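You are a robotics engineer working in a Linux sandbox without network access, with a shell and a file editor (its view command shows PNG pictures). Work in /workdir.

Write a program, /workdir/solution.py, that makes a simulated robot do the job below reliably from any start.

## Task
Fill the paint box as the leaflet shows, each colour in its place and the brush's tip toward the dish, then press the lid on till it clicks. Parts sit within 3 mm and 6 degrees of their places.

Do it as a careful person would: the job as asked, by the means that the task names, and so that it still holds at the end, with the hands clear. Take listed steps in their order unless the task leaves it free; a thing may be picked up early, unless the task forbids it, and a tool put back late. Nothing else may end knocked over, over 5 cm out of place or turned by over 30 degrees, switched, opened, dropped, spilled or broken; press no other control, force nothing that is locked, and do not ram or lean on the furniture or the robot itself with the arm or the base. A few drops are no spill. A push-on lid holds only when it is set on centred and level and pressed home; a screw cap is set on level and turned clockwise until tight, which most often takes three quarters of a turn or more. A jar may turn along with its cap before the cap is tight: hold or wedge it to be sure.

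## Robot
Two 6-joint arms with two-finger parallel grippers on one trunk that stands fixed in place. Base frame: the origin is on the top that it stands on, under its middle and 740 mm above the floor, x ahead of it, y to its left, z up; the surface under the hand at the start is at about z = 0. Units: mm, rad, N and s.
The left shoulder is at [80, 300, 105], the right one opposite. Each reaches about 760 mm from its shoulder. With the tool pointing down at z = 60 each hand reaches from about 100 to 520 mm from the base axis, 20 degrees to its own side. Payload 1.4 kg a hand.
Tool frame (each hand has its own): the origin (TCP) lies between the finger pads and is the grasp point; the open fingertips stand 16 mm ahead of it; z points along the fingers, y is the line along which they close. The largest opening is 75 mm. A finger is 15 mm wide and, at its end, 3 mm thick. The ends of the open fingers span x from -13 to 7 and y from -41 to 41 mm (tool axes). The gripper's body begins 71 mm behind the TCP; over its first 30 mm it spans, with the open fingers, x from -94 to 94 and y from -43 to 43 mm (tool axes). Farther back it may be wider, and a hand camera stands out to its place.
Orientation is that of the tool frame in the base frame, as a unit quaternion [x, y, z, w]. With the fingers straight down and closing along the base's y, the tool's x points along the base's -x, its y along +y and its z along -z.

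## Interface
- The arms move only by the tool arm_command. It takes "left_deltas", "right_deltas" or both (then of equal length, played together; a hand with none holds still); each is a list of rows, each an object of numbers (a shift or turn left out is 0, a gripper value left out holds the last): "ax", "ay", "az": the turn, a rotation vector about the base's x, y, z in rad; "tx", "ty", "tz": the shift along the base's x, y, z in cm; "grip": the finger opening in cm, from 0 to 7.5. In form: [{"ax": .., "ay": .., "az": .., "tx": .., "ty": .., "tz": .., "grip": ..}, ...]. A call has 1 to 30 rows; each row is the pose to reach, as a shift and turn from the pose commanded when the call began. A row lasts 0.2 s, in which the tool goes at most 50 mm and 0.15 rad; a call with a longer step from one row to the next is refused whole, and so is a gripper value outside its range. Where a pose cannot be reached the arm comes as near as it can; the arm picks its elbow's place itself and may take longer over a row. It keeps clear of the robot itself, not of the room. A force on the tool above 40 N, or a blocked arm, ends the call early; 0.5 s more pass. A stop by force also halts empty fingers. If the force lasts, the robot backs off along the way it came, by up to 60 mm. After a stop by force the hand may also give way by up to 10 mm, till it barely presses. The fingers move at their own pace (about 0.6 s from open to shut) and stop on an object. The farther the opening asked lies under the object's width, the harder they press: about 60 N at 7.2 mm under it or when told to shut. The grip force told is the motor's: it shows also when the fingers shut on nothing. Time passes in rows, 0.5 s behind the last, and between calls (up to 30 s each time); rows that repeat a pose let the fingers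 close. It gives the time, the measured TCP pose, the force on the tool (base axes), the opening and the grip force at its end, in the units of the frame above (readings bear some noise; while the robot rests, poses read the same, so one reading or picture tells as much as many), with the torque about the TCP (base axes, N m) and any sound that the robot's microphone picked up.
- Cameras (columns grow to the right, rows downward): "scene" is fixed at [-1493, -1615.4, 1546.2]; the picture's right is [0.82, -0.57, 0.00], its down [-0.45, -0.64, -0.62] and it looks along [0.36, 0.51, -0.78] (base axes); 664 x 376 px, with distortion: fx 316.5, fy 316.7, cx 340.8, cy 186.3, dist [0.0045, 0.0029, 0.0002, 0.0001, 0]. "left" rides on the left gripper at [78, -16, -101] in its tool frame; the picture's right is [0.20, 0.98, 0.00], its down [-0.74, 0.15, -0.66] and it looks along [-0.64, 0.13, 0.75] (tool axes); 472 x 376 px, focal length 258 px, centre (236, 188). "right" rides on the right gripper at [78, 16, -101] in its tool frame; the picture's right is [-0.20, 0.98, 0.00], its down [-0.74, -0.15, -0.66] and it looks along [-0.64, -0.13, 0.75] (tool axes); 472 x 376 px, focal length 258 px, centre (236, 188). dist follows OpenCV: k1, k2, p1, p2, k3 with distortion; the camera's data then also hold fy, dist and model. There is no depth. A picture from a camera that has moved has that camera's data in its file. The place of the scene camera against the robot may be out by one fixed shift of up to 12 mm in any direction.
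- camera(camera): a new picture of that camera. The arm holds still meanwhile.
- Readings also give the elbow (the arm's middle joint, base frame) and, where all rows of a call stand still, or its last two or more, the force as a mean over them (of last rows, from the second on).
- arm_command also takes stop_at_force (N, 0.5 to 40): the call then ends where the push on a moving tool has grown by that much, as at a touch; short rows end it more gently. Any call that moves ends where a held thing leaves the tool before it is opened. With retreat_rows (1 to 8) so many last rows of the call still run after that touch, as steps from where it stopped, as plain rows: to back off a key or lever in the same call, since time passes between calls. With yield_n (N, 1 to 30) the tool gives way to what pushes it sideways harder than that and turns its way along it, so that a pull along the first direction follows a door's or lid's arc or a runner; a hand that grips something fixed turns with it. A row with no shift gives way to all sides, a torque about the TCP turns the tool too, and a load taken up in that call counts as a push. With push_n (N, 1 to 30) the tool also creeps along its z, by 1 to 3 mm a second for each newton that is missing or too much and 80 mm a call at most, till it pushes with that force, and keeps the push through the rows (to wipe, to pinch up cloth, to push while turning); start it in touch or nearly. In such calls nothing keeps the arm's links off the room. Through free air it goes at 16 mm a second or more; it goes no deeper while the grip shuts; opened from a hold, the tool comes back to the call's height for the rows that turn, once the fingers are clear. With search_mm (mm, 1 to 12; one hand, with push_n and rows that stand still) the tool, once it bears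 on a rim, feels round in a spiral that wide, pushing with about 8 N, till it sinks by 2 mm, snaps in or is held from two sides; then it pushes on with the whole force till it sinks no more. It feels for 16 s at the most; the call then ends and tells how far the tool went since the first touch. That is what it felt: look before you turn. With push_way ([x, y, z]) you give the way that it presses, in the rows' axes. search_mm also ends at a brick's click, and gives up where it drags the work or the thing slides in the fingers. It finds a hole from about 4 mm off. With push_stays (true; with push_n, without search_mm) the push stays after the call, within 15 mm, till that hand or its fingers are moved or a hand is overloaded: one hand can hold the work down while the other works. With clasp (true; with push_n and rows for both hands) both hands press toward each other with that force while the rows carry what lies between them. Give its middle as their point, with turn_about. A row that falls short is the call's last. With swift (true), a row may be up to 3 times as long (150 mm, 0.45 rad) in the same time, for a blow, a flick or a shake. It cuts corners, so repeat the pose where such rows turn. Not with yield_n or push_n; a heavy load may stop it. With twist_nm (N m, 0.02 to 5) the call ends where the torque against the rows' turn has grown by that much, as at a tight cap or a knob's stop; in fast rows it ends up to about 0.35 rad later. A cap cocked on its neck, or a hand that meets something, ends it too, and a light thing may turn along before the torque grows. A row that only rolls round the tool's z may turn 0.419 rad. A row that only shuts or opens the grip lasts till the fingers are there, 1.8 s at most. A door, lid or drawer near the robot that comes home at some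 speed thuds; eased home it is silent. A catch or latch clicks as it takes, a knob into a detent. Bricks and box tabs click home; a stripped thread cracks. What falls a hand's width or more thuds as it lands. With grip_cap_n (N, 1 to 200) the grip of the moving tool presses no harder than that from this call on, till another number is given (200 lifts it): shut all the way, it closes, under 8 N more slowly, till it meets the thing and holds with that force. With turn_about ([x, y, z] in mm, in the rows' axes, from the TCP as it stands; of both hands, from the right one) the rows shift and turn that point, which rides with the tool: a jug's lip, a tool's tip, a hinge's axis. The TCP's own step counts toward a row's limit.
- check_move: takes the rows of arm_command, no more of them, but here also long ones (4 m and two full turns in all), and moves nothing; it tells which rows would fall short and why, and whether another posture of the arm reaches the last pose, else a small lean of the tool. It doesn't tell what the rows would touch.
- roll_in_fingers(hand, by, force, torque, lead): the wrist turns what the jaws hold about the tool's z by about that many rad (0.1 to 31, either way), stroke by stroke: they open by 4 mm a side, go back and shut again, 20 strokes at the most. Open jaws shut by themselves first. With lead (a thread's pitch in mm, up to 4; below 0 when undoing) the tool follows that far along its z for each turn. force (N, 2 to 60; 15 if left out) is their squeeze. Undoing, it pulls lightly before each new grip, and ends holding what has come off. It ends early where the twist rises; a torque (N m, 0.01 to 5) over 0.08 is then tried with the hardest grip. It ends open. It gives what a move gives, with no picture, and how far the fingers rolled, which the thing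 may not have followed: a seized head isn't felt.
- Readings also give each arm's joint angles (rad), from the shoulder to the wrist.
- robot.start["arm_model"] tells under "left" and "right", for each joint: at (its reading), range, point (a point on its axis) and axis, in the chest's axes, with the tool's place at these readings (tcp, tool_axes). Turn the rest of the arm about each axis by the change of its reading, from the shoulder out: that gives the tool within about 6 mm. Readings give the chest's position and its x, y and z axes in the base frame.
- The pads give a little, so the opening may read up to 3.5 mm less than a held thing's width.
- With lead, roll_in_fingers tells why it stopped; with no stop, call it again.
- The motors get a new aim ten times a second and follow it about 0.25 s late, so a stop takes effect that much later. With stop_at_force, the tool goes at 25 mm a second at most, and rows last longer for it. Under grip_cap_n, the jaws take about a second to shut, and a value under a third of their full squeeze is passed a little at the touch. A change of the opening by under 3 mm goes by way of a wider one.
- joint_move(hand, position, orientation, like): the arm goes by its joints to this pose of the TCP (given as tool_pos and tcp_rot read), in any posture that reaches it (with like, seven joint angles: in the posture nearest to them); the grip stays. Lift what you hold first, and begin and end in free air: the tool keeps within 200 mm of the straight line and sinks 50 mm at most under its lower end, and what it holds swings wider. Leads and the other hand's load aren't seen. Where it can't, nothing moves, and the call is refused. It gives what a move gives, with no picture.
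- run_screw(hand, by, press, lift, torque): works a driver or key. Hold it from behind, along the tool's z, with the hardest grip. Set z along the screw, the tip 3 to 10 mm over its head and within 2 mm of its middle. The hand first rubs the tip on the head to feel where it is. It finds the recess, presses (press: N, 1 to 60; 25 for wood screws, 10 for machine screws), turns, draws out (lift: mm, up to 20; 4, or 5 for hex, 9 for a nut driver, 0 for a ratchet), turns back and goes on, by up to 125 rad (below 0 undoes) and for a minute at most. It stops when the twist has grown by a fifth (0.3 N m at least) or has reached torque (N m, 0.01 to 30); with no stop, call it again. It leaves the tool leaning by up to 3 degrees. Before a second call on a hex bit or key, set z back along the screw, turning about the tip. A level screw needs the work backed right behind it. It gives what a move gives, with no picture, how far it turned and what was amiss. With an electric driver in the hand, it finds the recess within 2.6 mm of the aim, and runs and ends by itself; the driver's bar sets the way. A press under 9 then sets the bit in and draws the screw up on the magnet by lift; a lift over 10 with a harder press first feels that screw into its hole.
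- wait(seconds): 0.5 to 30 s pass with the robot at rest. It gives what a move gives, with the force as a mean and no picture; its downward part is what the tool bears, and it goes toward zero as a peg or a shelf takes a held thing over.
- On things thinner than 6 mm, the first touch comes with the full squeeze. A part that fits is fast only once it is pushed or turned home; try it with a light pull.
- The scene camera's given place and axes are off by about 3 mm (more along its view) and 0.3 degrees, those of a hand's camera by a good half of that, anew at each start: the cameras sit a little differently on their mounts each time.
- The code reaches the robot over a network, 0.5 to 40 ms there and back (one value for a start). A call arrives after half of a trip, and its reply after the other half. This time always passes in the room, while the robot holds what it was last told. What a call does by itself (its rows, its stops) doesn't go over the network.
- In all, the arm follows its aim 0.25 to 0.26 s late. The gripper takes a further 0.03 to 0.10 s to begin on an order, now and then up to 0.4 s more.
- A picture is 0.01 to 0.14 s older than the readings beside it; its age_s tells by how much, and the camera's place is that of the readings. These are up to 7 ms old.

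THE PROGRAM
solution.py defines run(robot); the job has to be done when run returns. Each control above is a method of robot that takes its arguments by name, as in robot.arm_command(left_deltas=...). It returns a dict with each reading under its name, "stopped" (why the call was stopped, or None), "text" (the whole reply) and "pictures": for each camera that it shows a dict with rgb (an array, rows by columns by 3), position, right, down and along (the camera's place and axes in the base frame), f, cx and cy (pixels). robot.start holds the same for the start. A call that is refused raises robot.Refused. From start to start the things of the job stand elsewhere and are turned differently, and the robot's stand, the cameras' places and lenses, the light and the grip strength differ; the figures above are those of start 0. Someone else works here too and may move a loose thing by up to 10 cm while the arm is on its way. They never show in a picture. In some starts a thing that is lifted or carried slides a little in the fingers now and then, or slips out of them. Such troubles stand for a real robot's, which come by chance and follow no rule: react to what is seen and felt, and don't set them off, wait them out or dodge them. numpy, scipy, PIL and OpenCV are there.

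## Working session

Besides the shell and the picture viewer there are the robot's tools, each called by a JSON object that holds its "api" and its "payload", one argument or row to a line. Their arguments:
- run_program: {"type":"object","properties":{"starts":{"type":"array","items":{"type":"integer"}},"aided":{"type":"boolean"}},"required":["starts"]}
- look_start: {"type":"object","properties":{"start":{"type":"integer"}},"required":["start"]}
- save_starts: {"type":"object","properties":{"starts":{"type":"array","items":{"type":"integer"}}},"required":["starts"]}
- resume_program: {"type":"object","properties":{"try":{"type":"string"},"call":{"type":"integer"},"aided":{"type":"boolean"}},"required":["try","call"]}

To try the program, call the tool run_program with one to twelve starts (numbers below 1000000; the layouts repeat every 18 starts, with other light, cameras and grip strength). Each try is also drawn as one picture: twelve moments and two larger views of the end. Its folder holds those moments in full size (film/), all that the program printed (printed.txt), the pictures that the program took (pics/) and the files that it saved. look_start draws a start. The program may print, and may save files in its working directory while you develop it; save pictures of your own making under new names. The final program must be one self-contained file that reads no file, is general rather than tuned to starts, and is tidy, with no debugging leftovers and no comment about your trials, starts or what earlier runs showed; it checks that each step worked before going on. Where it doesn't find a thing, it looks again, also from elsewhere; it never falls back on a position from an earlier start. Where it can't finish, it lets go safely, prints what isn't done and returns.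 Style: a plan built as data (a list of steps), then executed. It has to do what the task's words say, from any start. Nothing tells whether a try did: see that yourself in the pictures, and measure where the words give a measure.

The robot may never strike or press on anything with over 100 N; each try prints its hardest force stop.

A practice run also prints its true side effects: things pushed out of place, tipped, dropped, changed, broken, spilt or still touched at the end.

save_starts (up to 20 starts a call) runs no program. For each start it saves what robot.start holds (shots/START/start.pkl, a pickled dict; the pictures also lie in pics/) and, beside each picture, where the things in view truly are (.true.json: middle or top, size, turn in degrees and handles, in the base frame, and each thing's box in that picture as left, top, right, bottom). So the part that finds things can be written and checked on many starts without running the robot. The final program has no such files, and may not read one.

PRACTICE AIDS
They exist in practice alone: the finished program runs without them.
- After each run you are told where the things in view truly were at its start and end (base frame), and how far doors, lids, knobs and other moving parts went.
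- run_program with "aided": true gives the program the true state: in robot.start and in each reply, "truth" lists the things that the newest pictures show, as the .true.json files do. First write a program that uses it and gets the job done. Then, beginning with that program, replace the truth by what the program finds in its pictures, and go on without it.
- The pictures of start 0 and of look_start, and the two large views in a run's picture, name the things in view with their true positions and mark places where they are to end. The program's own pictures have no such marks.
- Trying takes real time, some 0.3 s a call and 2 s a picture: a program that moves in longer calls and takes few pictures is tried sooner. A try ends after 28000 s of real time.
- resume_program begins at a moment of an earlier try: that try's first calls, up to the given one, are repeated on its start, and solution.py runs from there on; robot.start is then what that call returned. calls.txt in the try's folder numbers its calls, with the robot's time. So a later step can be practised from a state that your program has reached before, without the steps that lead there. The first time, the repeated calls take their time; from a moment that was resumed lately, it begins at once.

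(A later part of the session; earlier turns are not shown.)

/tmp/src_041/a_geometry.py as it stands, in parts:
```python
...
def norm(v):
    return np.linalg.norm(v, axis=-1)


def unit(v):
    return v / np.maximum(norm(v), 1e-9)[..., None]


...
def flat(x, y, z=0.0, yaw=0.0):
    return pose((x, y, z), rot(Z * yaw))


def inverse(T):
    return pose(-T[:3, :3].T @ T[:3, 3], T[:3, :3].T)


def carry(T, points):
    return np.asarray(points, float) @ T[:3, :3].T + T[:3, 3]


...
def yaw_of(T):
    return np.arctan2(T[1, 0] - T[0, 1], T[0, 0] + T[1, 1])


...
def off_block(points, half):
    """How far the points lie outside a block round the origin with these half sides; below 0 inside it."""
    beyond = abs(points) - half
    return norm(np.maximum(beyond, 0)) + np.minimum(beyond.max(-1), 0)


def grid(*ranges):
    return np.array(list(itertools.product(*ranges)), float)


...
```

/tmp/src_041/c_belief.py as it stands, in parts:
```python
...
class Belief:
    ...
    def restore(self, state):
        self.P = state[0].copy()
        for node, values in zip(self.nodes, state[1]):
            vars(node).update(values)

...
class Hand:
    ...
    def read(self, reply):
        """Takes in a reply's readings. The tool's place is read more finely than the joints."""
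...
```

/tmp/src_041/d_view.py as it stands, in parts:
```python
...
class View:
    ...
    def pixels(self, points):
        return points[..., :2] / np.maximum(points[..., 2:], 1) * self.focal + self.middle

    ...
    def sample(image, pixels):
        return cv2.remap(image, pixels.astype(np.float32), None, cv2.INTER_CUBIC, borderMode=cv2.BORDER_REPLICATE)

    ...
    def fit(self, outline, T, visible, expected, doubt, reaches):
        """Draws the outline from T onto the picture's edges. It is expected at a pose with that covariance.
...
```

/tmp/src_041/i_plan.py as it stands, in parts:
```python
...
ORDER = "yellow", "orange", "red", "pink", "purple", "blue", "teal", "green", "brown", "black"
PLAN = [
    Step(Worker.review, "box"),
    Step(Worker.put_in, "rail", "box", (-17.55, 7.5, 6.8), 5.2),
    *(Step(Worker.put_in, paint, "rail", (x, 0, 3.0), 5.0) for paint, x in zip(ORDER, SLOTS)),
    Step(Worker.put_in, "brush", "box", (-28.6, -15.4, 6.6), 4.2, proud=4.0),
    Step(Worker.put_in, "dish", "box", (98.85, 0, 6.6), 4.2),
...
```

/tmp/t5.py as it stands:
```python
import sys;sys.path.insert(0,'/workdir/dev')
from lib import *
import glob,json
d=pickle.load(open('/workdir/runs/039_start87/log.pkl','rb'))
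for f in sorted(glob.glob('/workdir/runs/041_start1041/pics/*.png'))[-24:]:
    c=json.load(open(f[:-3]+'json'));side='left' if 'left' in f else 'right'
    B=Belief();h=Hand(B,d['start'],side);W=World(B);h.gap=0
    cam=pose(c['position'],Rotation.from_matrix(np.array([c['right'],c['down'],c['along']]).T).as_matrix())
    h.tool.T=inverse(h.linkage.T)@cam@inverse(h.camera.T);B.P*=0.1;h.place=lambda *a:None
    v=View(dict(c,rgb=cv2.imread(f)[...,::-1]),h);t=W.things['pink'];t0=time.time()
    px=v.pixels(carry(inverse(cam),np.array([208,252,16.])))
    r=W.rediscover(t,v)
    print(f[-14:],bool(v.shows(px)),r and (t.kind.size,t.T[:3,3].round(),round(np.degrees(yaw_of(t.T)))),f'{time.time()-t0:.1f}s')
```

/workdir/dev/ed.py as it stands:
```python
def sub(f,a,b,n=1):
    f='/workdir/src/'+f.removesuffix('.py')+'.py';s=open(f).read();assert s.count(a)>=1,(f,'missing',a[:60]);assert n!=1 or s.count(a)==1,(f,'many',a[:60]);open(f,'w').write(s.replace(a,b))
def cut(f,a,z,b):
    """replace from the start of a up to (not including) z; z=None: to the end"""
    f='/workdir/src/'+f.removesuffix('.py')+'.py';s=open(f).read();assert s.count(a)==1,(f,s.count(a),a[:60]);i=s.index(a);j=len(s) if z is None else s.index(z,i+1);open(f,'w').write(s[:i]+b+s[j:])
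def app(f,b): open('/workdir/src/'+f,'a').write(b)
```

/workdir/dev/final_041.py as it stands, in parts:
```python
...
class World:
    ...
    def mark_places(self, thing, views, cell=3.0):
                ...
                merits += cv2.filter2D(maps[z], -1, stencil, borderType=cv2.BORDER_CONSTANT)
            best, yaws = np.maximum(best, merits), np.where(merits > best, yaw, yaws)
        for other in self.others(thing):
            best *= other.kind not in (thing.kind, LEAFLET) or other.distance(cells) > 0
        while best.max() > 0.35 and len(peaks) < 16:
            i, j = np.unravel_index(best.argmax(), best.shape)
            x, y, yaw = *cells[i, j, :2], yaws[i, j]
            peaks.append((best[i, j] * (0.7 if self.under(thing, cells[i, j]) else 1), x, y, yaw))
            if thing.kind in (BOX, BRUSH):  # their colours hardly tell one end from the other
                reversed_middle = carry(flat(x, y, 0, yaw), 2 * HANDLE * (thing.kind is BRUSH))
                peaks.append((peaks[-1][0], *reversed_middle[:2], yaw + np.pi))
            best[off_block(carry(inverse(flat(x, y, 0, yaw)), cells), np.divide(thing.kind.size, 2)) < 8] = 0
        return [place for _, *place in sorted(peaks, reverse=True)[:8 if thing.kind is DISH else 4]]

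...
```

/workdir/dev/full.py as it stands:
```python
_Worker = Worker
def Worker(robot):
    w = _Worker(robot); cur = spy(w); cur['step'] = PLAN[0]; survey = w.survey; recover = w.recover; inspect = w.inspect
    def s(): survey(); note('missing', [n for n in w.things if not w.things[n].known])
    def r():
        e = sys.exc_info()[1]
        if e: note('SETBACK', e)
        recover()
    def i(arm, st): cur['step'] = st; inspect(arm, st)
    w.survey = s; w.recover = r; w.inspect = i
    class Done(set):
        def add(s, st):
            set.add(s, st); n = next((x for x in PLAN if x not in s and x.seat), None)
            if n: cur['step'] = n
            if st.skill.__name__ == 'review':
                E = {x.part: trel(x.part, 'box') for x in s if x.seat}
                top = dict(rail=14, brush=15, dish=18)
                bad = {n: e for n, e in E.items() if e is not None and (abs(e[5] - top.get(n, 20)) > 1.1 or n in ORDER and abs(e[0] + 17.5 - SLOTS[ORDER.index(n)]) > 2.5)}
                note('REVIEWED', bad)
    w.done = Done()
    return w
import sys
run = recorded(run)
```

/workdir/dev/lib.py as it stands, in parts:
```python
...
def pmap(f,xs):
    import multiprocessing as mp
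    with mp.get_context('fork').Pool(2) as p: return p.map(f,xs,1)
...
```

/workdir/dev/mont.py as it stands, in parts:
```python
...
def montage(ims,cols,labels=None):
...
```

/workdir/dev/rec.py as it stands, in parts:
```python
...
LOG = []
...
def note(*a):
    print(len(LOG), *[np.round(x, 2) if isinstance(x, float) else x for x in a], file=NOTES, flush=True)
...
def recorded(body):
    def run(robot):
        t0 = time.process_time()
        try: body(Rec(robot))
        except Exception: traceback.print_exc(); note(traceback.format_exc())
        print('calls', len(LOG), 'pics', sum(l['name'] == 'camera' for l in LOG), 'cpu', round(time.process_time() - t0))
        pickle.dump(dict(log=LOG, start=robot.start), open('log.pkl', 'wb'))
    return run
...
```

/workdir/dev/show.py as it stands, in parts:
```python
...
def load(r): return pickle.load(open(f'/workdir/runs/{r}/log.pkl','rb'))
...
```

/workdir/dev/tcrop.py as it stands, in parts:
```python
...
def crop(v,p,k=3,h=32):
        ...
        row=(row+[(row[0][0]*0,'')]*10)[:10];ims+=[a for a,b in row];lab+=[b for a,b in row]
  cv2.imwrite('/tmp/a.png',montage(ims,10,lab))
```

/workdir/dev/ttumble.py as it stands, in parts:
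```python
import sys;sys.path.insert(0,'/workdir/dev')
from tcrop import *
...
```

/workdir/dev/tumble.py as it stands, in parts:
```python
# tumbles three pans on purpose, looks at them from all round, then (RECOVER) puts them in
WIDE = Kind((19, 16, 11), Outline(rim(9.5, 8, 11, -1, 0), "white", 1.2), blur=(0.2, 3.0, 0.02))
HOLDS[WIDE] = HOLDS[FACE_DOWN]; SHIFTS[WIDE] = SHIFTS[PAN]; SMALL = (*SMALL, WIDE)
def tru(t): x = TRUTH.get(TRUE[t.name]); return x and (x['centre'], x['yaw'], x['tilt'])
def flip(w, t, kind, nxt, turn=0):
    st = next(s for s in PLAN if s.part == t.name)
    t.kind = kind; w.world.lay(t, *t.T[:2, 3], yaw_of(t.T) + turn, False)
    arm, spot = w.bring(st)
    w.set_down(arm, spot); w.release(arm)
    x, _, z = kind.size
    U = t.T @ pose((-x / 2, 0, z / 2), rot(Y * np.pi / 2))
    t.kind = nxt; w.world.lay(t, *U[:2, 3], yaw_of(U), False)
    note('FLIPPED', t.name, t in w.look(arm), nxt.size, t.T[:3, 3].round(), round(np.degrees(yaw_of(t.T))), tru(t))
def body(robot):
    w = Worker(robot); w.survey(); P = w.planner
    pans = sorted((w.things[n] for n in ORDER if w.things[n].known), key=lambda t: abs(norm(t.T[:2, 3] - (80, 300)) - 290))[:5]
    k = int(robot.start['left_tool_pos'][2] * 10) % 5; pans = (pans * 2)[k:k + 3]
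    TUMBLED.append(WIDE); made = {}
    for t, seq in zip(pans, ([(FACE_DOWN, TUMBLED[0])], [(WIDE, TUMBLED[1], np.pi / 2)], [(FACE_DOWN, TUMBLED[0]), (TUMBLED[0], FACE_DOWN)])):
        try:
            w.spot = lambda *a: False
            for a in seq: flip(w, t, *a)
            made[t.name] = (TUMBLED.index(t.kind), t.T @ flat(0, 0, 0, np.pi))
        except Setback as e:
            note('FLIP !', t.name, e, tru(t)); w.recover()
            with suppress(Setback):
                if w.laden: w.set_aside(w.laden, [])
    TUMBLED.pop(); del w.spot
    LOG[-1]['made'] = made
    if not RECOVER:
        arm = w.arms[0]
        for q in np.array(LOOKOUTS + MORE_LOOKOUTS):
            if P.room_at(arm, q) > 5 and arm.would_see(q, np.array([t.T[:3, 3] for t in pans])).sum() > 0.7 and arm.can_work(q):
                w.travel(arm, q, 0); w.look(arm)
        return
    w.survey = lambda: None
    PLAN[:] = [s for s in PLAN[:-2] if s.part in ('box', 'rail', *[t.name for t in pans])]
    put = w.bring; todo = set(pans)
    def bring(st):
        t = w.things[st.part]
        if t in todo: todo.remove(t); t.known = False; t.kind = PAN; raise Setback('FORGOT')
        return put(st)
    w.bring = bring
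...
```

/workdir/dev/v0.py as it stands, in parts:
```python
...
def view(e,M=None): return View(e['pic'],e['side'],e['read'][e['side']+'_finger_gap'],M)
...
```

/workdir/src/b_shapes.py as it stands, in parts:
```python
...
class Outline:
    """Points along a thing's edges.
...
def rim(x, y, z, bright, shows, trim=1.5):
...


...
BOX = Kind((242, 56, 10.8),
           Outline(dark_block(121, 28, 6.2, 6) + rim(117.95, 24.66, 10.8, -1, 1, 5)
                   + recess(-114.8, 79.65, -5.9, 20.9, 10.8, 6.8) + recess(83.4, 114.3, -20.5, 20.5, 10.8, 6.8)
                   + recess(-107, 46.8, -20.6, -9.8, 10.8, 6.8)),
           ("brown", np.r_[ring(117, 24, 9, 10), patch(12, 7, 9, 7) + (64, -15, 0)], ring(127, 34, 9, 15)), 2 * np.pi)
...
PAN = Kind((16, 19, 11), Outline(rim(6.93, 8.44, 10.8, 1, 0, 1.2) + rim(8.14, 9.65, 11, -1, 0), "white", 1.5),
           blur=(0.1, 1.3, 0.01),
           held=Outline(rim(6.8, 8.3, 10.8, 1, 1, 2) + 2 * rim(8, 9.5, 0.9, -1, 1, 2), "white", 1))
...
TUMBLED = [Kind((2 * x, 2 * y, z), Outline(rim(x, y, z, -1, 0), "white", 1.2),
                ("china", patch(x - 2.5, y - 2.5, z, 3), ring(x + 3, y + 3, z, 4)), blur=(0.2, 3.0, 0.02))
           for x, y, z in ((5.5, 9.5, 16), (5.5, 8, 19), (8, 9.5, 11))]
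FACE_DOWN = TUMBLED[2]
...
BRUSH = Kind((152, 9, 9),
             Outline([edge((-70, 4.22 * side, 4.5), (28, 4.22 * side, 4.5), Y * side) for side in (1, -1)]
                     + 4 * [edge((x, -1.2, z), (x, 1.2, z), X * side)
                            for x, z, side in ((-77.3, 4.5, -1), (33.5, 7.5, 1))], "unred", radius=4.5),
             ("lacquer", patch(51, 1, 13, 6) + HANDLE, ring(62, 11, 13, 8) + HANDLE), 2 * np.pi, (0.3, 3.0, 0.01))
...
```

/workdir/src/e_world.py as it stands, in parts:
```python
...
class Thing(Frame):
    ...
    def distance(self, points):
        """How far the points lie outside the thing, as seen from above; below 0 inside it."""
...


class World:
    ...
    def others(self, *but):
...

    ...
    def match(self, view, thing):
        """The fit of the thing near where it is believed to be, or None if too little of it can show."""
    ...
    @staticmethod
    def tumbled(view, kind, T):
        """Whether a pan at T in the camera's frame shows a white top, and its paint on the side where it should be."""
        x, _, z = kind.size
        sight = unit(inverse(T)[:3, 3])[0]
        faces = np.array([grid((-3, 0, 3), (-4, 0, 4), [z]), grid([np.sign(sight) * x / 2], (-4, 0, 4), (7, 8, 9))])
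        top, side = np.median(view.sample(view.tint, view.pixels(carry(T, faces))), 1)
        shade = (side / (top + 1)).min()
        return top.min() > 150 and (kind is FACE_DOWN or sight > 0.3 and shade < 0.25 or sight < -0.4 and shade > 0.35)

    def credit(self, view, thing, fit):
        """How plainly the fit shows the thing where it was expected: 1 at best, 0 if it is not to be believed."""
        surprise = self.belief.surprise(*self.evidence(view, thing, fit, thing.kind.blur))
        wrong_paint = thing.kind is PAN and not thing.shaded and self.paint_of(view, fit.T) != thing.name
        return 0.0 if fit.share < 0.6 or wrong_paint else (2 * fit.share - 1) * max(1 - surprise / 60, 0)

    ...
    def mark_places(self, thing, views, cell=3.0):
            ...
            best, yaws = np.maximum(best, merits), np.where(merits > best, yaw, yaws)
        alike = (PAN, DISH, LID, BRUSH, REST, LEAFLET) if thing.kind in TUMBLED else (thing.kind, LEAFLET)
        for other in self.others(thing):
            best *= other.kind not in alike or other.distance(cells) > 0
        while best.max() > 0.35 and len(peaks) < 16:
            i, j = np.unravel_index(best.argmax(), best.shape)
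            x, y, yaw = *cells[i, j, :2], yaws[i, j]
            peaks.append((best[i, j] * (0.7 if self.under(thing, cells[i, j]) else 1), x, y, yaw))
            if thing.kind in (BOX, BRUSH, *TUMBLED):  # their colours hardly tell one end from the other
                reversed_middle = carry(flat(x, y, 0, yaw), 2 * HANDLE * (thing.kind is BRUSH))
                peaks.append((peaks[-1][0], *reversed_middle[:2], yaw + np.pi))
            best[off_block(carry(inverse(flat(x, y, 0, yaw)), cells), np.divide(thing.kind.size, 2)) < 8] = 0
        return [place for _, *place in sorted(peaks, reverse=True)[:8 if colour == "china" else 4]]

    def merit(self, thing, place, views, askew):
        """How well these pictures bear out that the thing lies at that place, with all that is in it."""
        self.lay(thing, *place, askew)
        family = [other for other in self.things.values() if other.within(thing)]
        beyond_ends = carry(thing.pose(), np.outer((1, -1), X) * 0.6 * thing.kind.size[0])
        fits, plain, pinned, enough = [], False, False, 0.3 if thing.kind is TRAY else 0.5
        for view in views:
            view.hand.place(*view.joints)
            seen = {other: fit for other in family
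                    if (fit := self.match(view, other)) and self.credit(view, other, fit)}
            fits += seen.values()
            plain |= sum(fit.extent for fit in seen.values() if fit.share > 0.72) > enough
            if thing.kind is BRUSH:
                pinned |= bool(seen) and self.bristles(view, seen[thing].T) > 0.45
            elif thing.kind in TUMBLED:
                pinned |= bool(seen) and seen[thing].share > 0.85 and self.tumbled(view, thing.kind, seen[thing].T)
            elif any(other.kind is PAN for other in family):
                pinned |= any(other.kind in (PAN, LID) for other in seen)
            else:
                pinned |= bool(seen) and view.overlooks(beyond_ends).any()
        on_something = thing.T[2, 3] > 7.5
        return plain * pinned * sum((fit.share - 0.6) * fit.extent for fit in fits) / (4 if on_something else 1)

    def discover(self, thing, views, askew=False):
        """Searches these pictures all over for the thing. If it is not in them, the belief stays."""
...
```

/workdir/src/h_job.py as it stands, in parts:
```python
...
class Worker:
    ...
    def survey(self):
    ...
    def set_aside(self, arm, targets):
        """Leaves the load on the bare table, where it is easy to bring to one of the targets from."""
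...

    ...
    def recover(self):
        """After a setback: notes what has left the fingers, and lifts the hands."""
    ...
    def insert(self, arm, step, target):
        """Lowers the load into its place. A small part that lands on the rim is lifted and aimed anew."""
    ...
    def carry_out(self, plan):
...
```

```bash
cd /workdir && cat > /tmp/e.py <<'E'
import sys,re;sys.path.insert(0,'/workdir/dev')
from ed import *
sub('e_world','top.min() > 150','top.min() > 185')
sub('e_world','if thing.kind in (BOX, BRUSH, *TUMBLED):  #','if thing.kind in (BOX, BRUSH):  #')
sub('e_world','''            best[off_block(''','''            if thing.kind in TUMBLED:
                peaks.append((peaks[-1][0], x, y, yaw + (np.pi / 2 if thing.kind is FACE_DOWN else np.pi)))
            best[off_block(''')
sub('e_world','''bool(seen) and seen[thing].share > 0.85 and self.tumbled(view, thing.kind, seen[thing].T)''','''bool(seen) and self.tumbled(view, thing.kind, seen[thing])''')
cut('e_world','    def tumbled(','    def credit','''    def tumbled(view, kind, fit):
        """Whether the fit plainly shows a white top, and paint on the one side where a pan lying that way has it."""
        (x, _, z), sight = kind.size, unit(inverse(fit.T)[:3, 3])[0]
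        faces = np.array([grid((-3, 0, 3), (-4, 0, 4), [z]), grid([np.sign(sight) * x / 2], (-4, 0, 4), (7, 8, 9))])
        top, side = np.median(view.sample(view.tint, view.pixels(carry(fit.T, faces))), 1)
        shade = (side / np.maximum(top, 1)).min()
        painted_right = kind is FACE_DOWN or sight > 0.3 and shade < 0.25 or sight < -0.4 and shade > 0.35
        return painted_right and top.min() > 185 and fit.share > 0.84 and norm(fit.T[:3, 3]) < 400

''')
E
python3 /tmp/e.py; python3 dev/ttumble.py 043_start1028 043_start1036 043_start1041 043_start5 | cut -c1-70; sed -i "s/t=W.things\['pink'\]/t=W.things['pink'];[(setattr(W.things[n],'T',flat(*p)),setattr(W.things[n],'known',True)) for n,p in dict(lid=(450,185,0,-1.69),brush=(460,410,9,-1.43),leaflet=(617,198,0,-1.55)).items()]/" /tmp/t5.py; python3 /tmp/t5.py | grep -v "False False"; cat > dev/tfalse.py <<'E'
import sys;sys.path.insert(0,'/workdir/dev')
from tcrop import *
def one(r):
    d=load(r);out=[];I=[i for i,e in enumerate(d['log']) if 'state' in e];first=next(d['log'][i]['state']['poses'] for i in I if 'box' in d['log'][i]['state']['poses'])
    I=[i for j,i in enumerate(I[18:]) if j%4==0 or 'search' in d['log'][i]['who']]
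    for i in I:
        _,S,W,v=restore(d,i);t=W.things['x']=Thing(W.belief,'x',PAN)
        for t.kind in TUMBLED:
            if W.discover(t,[v]): out.append((crop(v,t.T[:3,3]+Z*10),f'{r[9:]} {i} k{TUMBLED.index(t.kind)}'));break
    print(r,len(I),[o[1] for o in out],flush=True);return out
o=sum(pmap(one,sys.argv[1:]),[])
if o: cv2.imwrite('/tmp/a.png',montage([a for a,b in o[:30]],10,[b for a,b in o[:30]]))
E
timeout 450 python3 dev/tfalse.py 035_start100 035_start74 035_start78 035_start86 035_start82 029_start58 029_start59 029_start61 029_start62 029_start63 029_start67 028_start55 028_start57 028_start70 026_start53 026_start47 025_start48 024_start43
```

```text
1028 teal k0 164 none k0 1.00 y-12 s-0.06 sh0.59 top211 | k1 0.80 y-8 
1028 teal k0 189 none k0 1.00 y-12 s0.21 sh0.38 top208 | k1 0.80 y-8 |
1028 black k2 156 none k0 0.56 y-0 | k1 0.57 y-0 | k2 0.48 y90 s0.44 s
1028 black k2 164 DIR k0 1.00 y-8 | k1 0.57 y-0 | k2 1.00 y90 s0.67 sh
1036 blue k2 182 FAR k0 0.59 y-1
1036 blue k2 194 FAR k0 0.59 y-1
1041 blue k0 230 none k0 1.00 y-6 s-0.15 sh0.45 top209 | k1 0.80 y5 | 
1041 blue k0 252 none k0 1.00 y-6 s0.13 sh0.39 top219 | k1 0.80 y5 | k
5 teal k0 276 none k0 1.00 y-4 s0.20 sh0.38 top208 | k1 0.80 y8 | k2 0
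5 teal k0 284 none 
5 teal k0 301 none k0 1.00 y-3 s0.25 sh0.23 top208 | k1 0.80 y8 | k2 0
5 teal k0 305 none k0 1.00 y-3 s-0.24 sh0.47 top217 | k1 0.80 y8 | k2 
5 teal k0 317 none k0 1.00 y-3 s0.01 sh0.82 top214 | k1 0.80 y8 | k2 0
34 47
s/289_left.png True False 0.9s
s/293_left.png True ((16, 19.0, 11), array([199., 256.,  -0.]), 73) 1.0s
s/298_left.png True False 0.7s
s/302_left.png True False 1.0s
s/310_left.png True ((11.0, 19.0, 16), array([208., 248.,  -0.]), 73) 0.4s
s/319_left.png True False 0.6s
s/323_left.png True False 1.1s
s/332_left.png True False 0.8s
s/344_left.png True False 0.6s
s/374_left.png True ((11.0, 19.0, 16), array([212., 245.,   0.]), 78) 0.3s
s/387_left.png True False 0.5s
/393_right.png True False 0.6s
s/399_left.png True False 0.7s
/406_right.png True False 0.9s
s/412_left.png True False 0.6s
035_start100 39 []
035_start74 47 ['74 98 k1', '74 183 k0', '74 416 k0']
035_start78 41 ['78 192 k0', '78 535 k0']
035_start86 50 []
035_start82 39 []
029_start58 40 []
029_start59 39 []
029_start61 45 []
029_start62 38 ['62 180 k0']
029_start63 36 []
029_start67 42 []
028_start55 38 ['55 590 k0', '55 687 k0']
028_start70 39 ['70 492 k0', '70 729 k0', '70 745 k0']
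028_start57 45 []
026_start53 42 ['53 108 k1', '53 216 k0', '53 439 k0']
026_start47 47 ['47 625 k0']
025_start48 54 ['48 243 k1', '48 264 k1']
```

View /tmp/a.png

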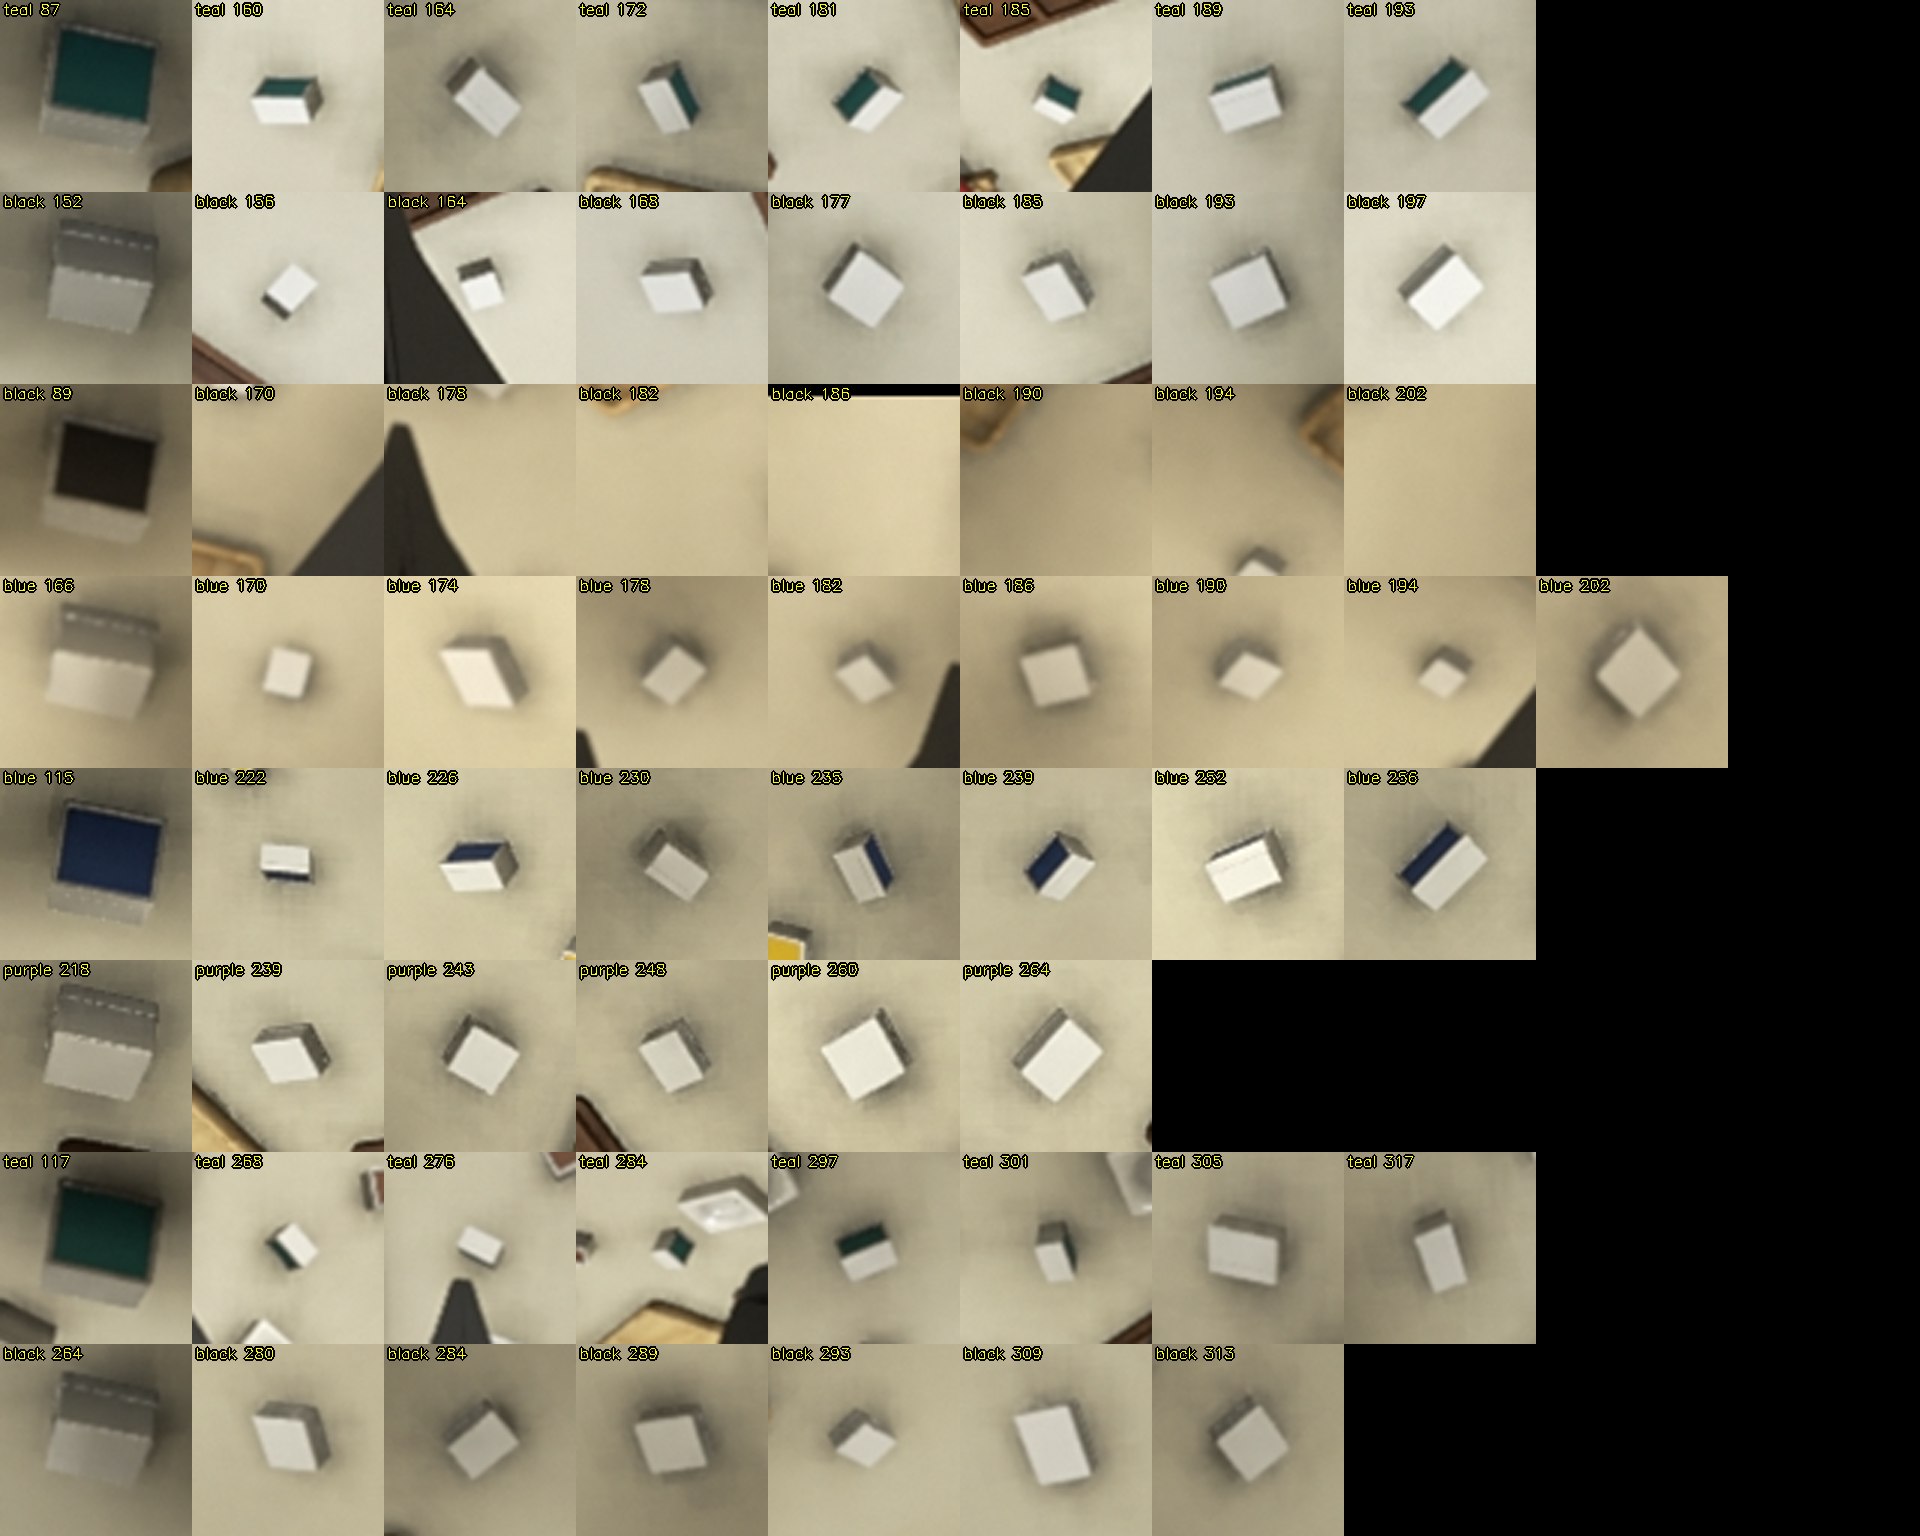

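```bash
cd /workdir && sed -i 's/^    r=W.rediscover(t,v)/    tb=W.tumbled\n    def f2(view,kind,fit):\n        if norm((cam@fit.T)[:2,3]-(208,250))<35:\n            (x,_,z),s=kind.size,unit(inverse(fit.T)[:3,3])[0];faces=np.array([grid((-3,0,3),(-4,0,4),[z]),grid([np.sign(s)*x\/2],(-4,0,4),(7,8,9))]);top,side=np.median(v.sample(v.tint,v.pixels(carry(fit.T,faces))),1)\n            print("    k",TUMBLED.index(kind),round(np.degrees(yaw_of(cam@fit.T))),np.array([fit.share,s,(side\/top).min(),top.min(),norm(fit.T[:3,3])]),side\/top)\n        return tb(view,kind,fit)\n    W.tumbled=f2;r=W.rediscover(t,v)/' /tmp/t5.py; python3 /tmp/t5.py | grep -v "False False\|k [12] -\|k 1"
```

```text
    k 0 -108 [  1.    -0.11   0.34 215.49 269.16] [0.41 0.38 0.34]
    k 0 72 [  1.     0.11   0.34 215.49 269.16] [0.41 0.38 0.34]
    k 2 161 [  0.78   0.32   1.03 210.28 269.29] [1.03 1.03 1.05]
    k 2 72 [  0.89   0.11   0.54 212.64 268.65] [0.61 0.57 0.54]
s/289_left.png True False 0.8s
    k 0 -107 [  1.     0.36   0.59 210.06 302.02] [0.64 0.62 0.59]
    k 0 73 [  1.    -0.36   0.59 210.06 302.02] [0.64 0.62 0.59]
    k 2 72 [  0.89  -0.37   0.53 212.42 302.99] [0.58 0.57 0.53]
s/293_left.png True ((16, 19.0, 11), array([199., 256.,  -0.]), 73) 0.9s
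    k 0 -108 [  1.     0.08   0.67 212.57 268.42] [0.72 0.71 0.67]
    k 0 72 [  1.    -0.08   0.67 212.57 268.42] [0.72 0.71 0.67]
s/298_left.png True False 0.6s
    k 0 -107 [  1.    -0.41   0.26 212.33 295.2 ] [0.4  0.26 0.26]
    k 0 73 [  1.     0.41   0.26 212.33 295.2 ] [0.4  0.26 0.26]
s/302_left.png True False 0.9s
    k 0 -107 [  1.    -0.65   0.24 207.61 351.84] [0.39 0.24 0.25]
    k 0 73 [  1.     0.65   0.24 207.61 351.84] [0.39 0.24 0.25]
s/310_left.png True ((11.0, 19.0, 16), array([208., 248.,  -0.]), 73) 0.3s
    k 0 -109 [  1.     0.23   0.49 214.61 281.08] [0.56 0.55 0.49]
    k 0 71 [  1.    -0.23   0.49 214.61 281.08] [0.56 0.55 0.49]
    k 2 71 [  0.62  -0.23   0.64 215.1  280.72] [0.73 0.71 0.64]
s/319_left.png True False 0.5s
    k 0 -108 [  1.    -0.2    0.3  212.9  290.33] [0.41 0.32 0.3 ]
    k 0 72 [  1.     0.2    0.3  212.9  290.33] [0.41 0.32 0.3 ]
s/323_left.png True False 0.9s
    k 0 -107 [  1.    -0.55   0.24 207.4  419.18] [0.39 0.24 0.25]
    k 0 73 [  1.     0.55   0.24 207.4  419.18] [0.39 0.24 0.25]
    k 2 75 [  0.74   0.55   0.23 203.45 419.83] [0.35 0.23 0.23]
s/332_left.png True False 0.7s
    k 0 -108 [  1.    -0.38   0.29 208.03 463.08] [0.43 0.3  0.29]
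    k 0 72 [  1.     0.38   0.29 208.03 463.08] [0.43 0.3  0.29]
    k 2 158 [  0.67   0.75   0.55 205.45 467.47] [0.62 0.6  0.55]
s/344_left.png True False 0.5s
    k 0 -106 [  1.    -0.61   0.24 222.58 330.23] [0.39 0.24 0.25]
    k 0 74 [  1.     0.61   0.24 222.58 330.23] [0.39 0.24 0.25]
s/374_left.png True ((11.0, 19.0, 16), array([212., 245.,   0.]), 78) 0.3s
    k 0 -108 [  1.    -0.67   0.27 202.39 470.07] [0.43 0.27 0.28]
    k 0 72 [  1.     0.67   0.27 202.39 470.07] [0.43 0.27 0.28]
    k 2 162 [  0.63   0.11   0.96 200.36 468.67] [0.97 0.97 0.96]
s/387_left.png True False 0.5s
/393_right.png True False 0.5s
    k 0 -108 [  1.    -0.17   0.4  207.43 372.28] [0.49 0.45 0.4 ]
    k 0 72 [  1.     0.17   0.4  207.43 372.28] [0.49 0.45 0.4 ]
s/399_left.png True False 0.8s
/406_right.png True False 0.9s
    k 0 -108 [  1.    -0.16   0.3  219.11 360.35] [0.38 0.34 0.3 ]
    k 0 72 [  1.     0.16   0.3  219.11 360.35] [0.38 0.34 0.3 ]
    k 2 72 [  0.65   0.16   0.54 213.85 360.72] [0.62 0.6  0.54]
s/412_left.png True False 0.6s
```

```bash
cd /workdir && cat > /tmp/t7.py <<'E'
import sys;sys.path.insert(0,'/workdir/dev')
from tcrop import *
C={'035_start74':[98,183,416],'035_start78':[192,535],'029_start62':[180],'028_start55':[590,687],'028_start70':[492,729,745],'026_start53':[108,216,439],'026_start47':[625],'025_start48':[243,264]}
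def one(r):
    d=load(r);out=[]
    for i in C[r]:
        _,S,W,v=restore(d,i);t=W.things['x']=Thing(W.belief,'x',PAN)
        for t.kind in TUMBLED:
            if W.discover(t,[v]):
                o=min(W.others(t),key=lambda o:o.distance(t.T[:3,3]));print(r,i,o.name,round(o.distance(t.T[:3,3])),round(W.match(v,t).share,2),t.T[:3,3].round())
                out.append((crop(v,t.T[:3,3]+Z*t.kind.size[2]),f'{r[9:]} {i} k{TUMBLED.index(t.kind)}'));break
    return out
o=sum(pmap(one,list(C)),[])
if o: cv2.imwrite('/tmp/a.png',montage([a for a,b in o[:30]],9,[b for a,b in o[:30]]))
E
python3 /tmp/t7.py
```

```text
multiprocessing.pool.RemoteTraceback: 
"""
Traceback (most recent call last):
  File "/tmp/t7.py", line 10, in one
    o=min(W.others(t),key=lambda o:o.distance(t.T[:3,3]));print(r,i,o.name,round(o.distance(t.T[:3,3])),round(W.match(v,t).share,2),t.T[:3,3].round())
                                                                                                              ^^^^^^^^^^^^^^^^^^
AttributeError: 'NoneType' object has no attribute 'share'
"""

The above exception was the direct cause of the following exception:

Traceback (most recent call last):
  File "/tmp/t7.py", line 13, in <module>
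    o=sum(pmap(one,list(C)),[])
          ~~~~^^^^^^^^^^^^^
  File "/workdir/dev/lib.py", line 29, in pmap
    with mp.get_context('fork').Pool(2) as p: return p.map(f,xs,1)
                                                     ~~~~~^^^^^^^^
AttributeError: 'NoneType' object has no attribute 'share'
```

View /tmp/a.png

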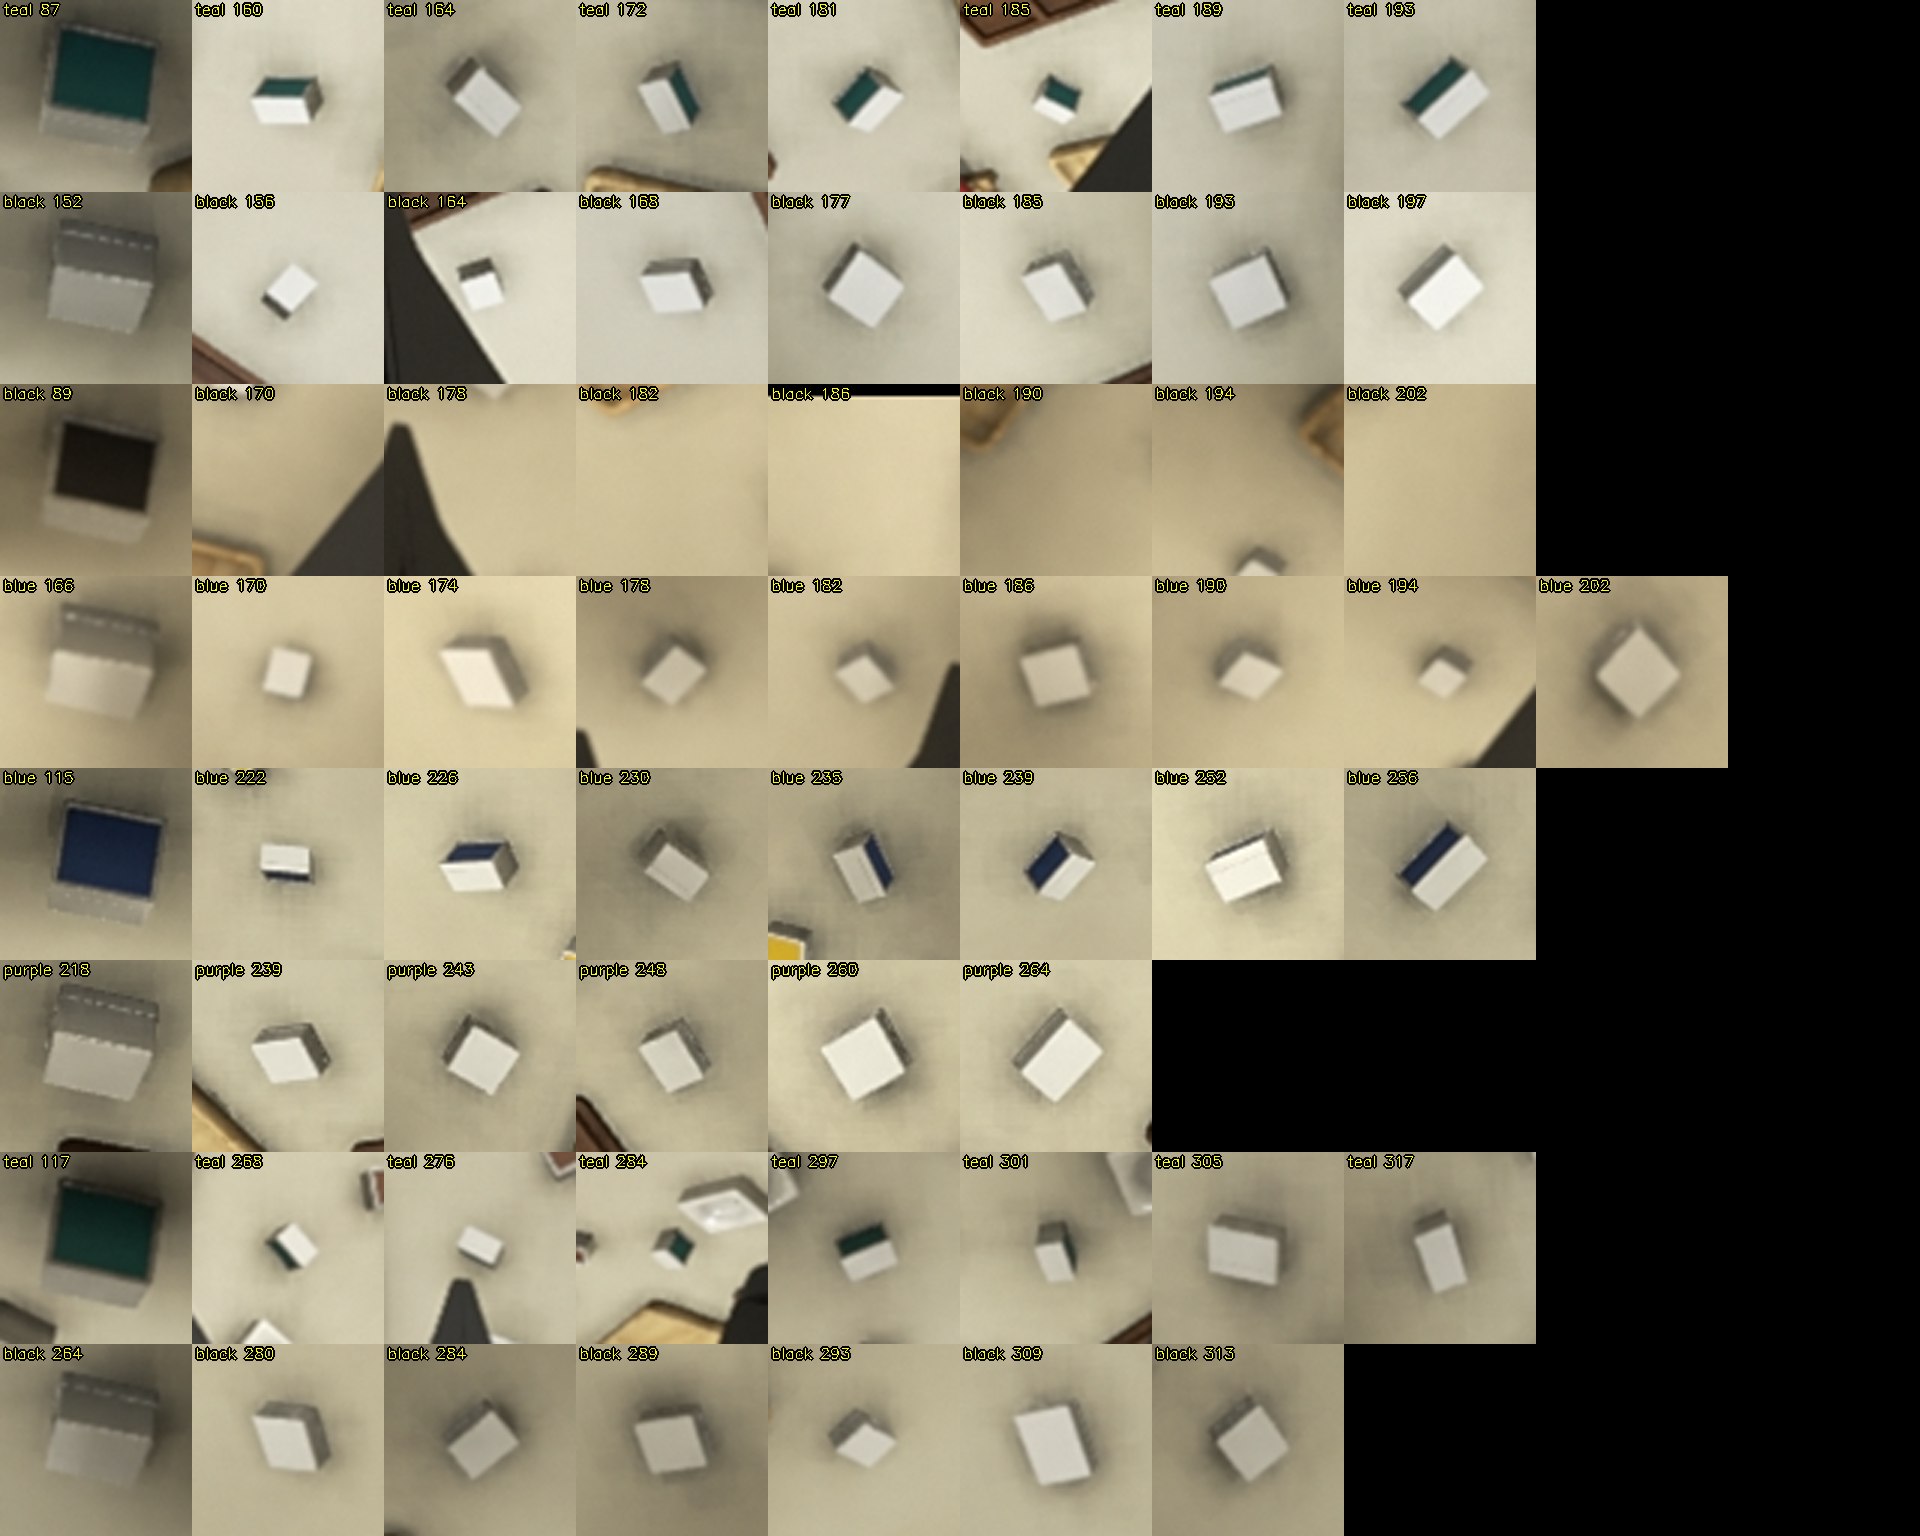

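```bash
cd /workdir && rm /tmp/a.png; sed -i 's/round(W.match(v,t).share,2)/L[-1]/; s/^        for t.kind in TUMBLED:/        L=[];tb=W.tumbled;W.tumbled=lambda v,k,f:tb(v,k,f) and not L.append(np.array([f.share,f.extent]))\n        for t.kind in TUMBLED:/' /tmp/t7.py; python3 /tmp/t7.py
```

```text
035_start78 192 leaflet 2 [0.86 0.93] [521. 120.   0.]
035_start78 535 leaflet 1 [0.87 1.  ] [533.   4.  -0.]
029_start62 180 leaflet 5 [0.89 0.76] [541. 283.   0.]
028_start55 590 dish -1 [0.9  0.54] [426.  29.  -0.]
028_start55 687 leaflet 25 [0.85 1.  ] [509.  94.  -0.]
026_start53 108 leaflet 9 [0.85 1.  ] [512.  17.  -0.]
026_start53 216 leaflet 3 [0.87 1.  ] [519. 100.   0.]
026_start53 439 dish -4 [0.88 0.54] [183. 178.   0.]
035_start74 98 dish 11 [0.88 0.62] [343. 115.  -0.]
035_start74 183 dish 0 [0.89 0.61] [360. 101.   0.]
035_start74 416 dish 1 [0.84 0.7 ] [352. 118.  -0.]
028_start70 492 leaflet 28 [0.93 1.  ] [496.  69.  -0.]
028_start70 729 leaflet 28 [0.85 1.  ] [496.  72.  -0.]
028_start70 745 leaflet -1 [0.89 1.  ] [513. -77.   0.]
026_start47 625 brush -1 [0.88 0.57] [445. 286.   0.]
025_start48 243 brush 21 [0.94 0.8 ] [421. 378.   0.]
025_start48 264 dish 2 [0.84 0.6 ] [150. 242.  -0.]
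```

```bash
cd /workdir && cat > /tmp/e.py <<'E'
import sys,re;sys.path.insert(0,'/workdir/dev')
from ed import *
sub('e_world','shade < 0.25 or sight < -0.4 and shade > 0.35','shade < 0.3 or sight < -0.35 and shade > 0.38')
sub('e_world','fit.share > 0.84 and norm','fit.share * fit.extent > 0.94 and norm')
p='/workdir/dev/tumble.py';s=open(p).read()
s=s.replace('Outline(rim(9.5, 8, 11, -1, 0), "white", 1.2)','Outline(rim(8.44, 6.93, 10.8, 1, 0, 1.2) + rim(9.65, 8.14, 11, -1, 0), "white", 1.5)')
s=s.replace('''    arm, spot = w.bring(st)
''','''    global FACE_DOWN
    if kind is WIDE: FACE_DOWN = WIDE
    try: arm, spot = w.bring(st)
    finally: FACE_DOWN = TUMBLED[2]
''')
s=s[:s.index('def body')]+'''def body(robot):
    w = Worker(robot); w.survey(); P = w.planner
    pans = sorted((w.things[n] for n in ORDER if w.things[n].known), key=lambda t: abs(norm(t.T[:2, 3] - (80, 300)) - 290))[:7]
    k = int(robot.start['left_tool_pos'][2] * 10) % 7; pans = (pans * 2)[k:k + 3]
    w.survey = lambda: None; full = list(PLAN)
    w.carry_out(PLAN[:2])
    for t, seq in zip(pans, ([(FACE_DOWN, TUMBLED[0])], [(WIDE, TUMBLED[1], np.pi / 2)], [(FACE_DOWN, TUMBLED[0]), (TUMBLED[0], FACE_DOWN)])):
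        TUMBLED.append(WIDE); w.spot = lambda *a: False
        try:
            for a in seq: flip(w, t, *a)
            LOG[-1]['made'] = {t.name: (TUMBLED.index(t.kind), t.T @ flat(0, 0, 0, np.pi))}
        except Setback as e:
            note('FLIP !', t.name, e, tru(t)); w.recover()
            with suppress(Setback):
                if w.laden: w.set_aside(w.laden, [])
        TUMBLED.pop(); del w.spot; t.known = False; t.kind = PAN
        def spot(t, v): r = _Worker.spot(w, t, v); r and note('SPOT', t.kind.size, round(np.degrees(yaw_of(t.T))), tru(t)); return r
        w.spot = spot
        try: w.carry_out([s for s in PLAN if s.part == t.name]); note('RECOVERED', t.name, tru(t))
        except Defeat as e: note('DEFEAT', e, tru(t))
run = recorded(body)
'''
open(p,'w').write(s)
E
python3 /tmp/e.py; python3 /tmp/t7.py; python3 dev/ttumble.py 043_start1028 043_start1036 043_start1041 043_start5 | tail -1;  python3 /tmp/t5.py | grep "png.*(("; python3 dev/build.py dev/rec.py dev/full.py dev/tumble.py
```

```text
32 47
s/293_left.png True ((11.0, 19.0, 16), array([202., 253.,  -0.]), 74) 0.3s
s/302_left.png True ((11.0, 19.0, 16), array([204., 250.,  -0.]), 76) 0.4s
s/310_left.png True ((11.0, 19.0, 16), array([208., 248.,  -0.]), 73) 0.4s
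2182 lines
```

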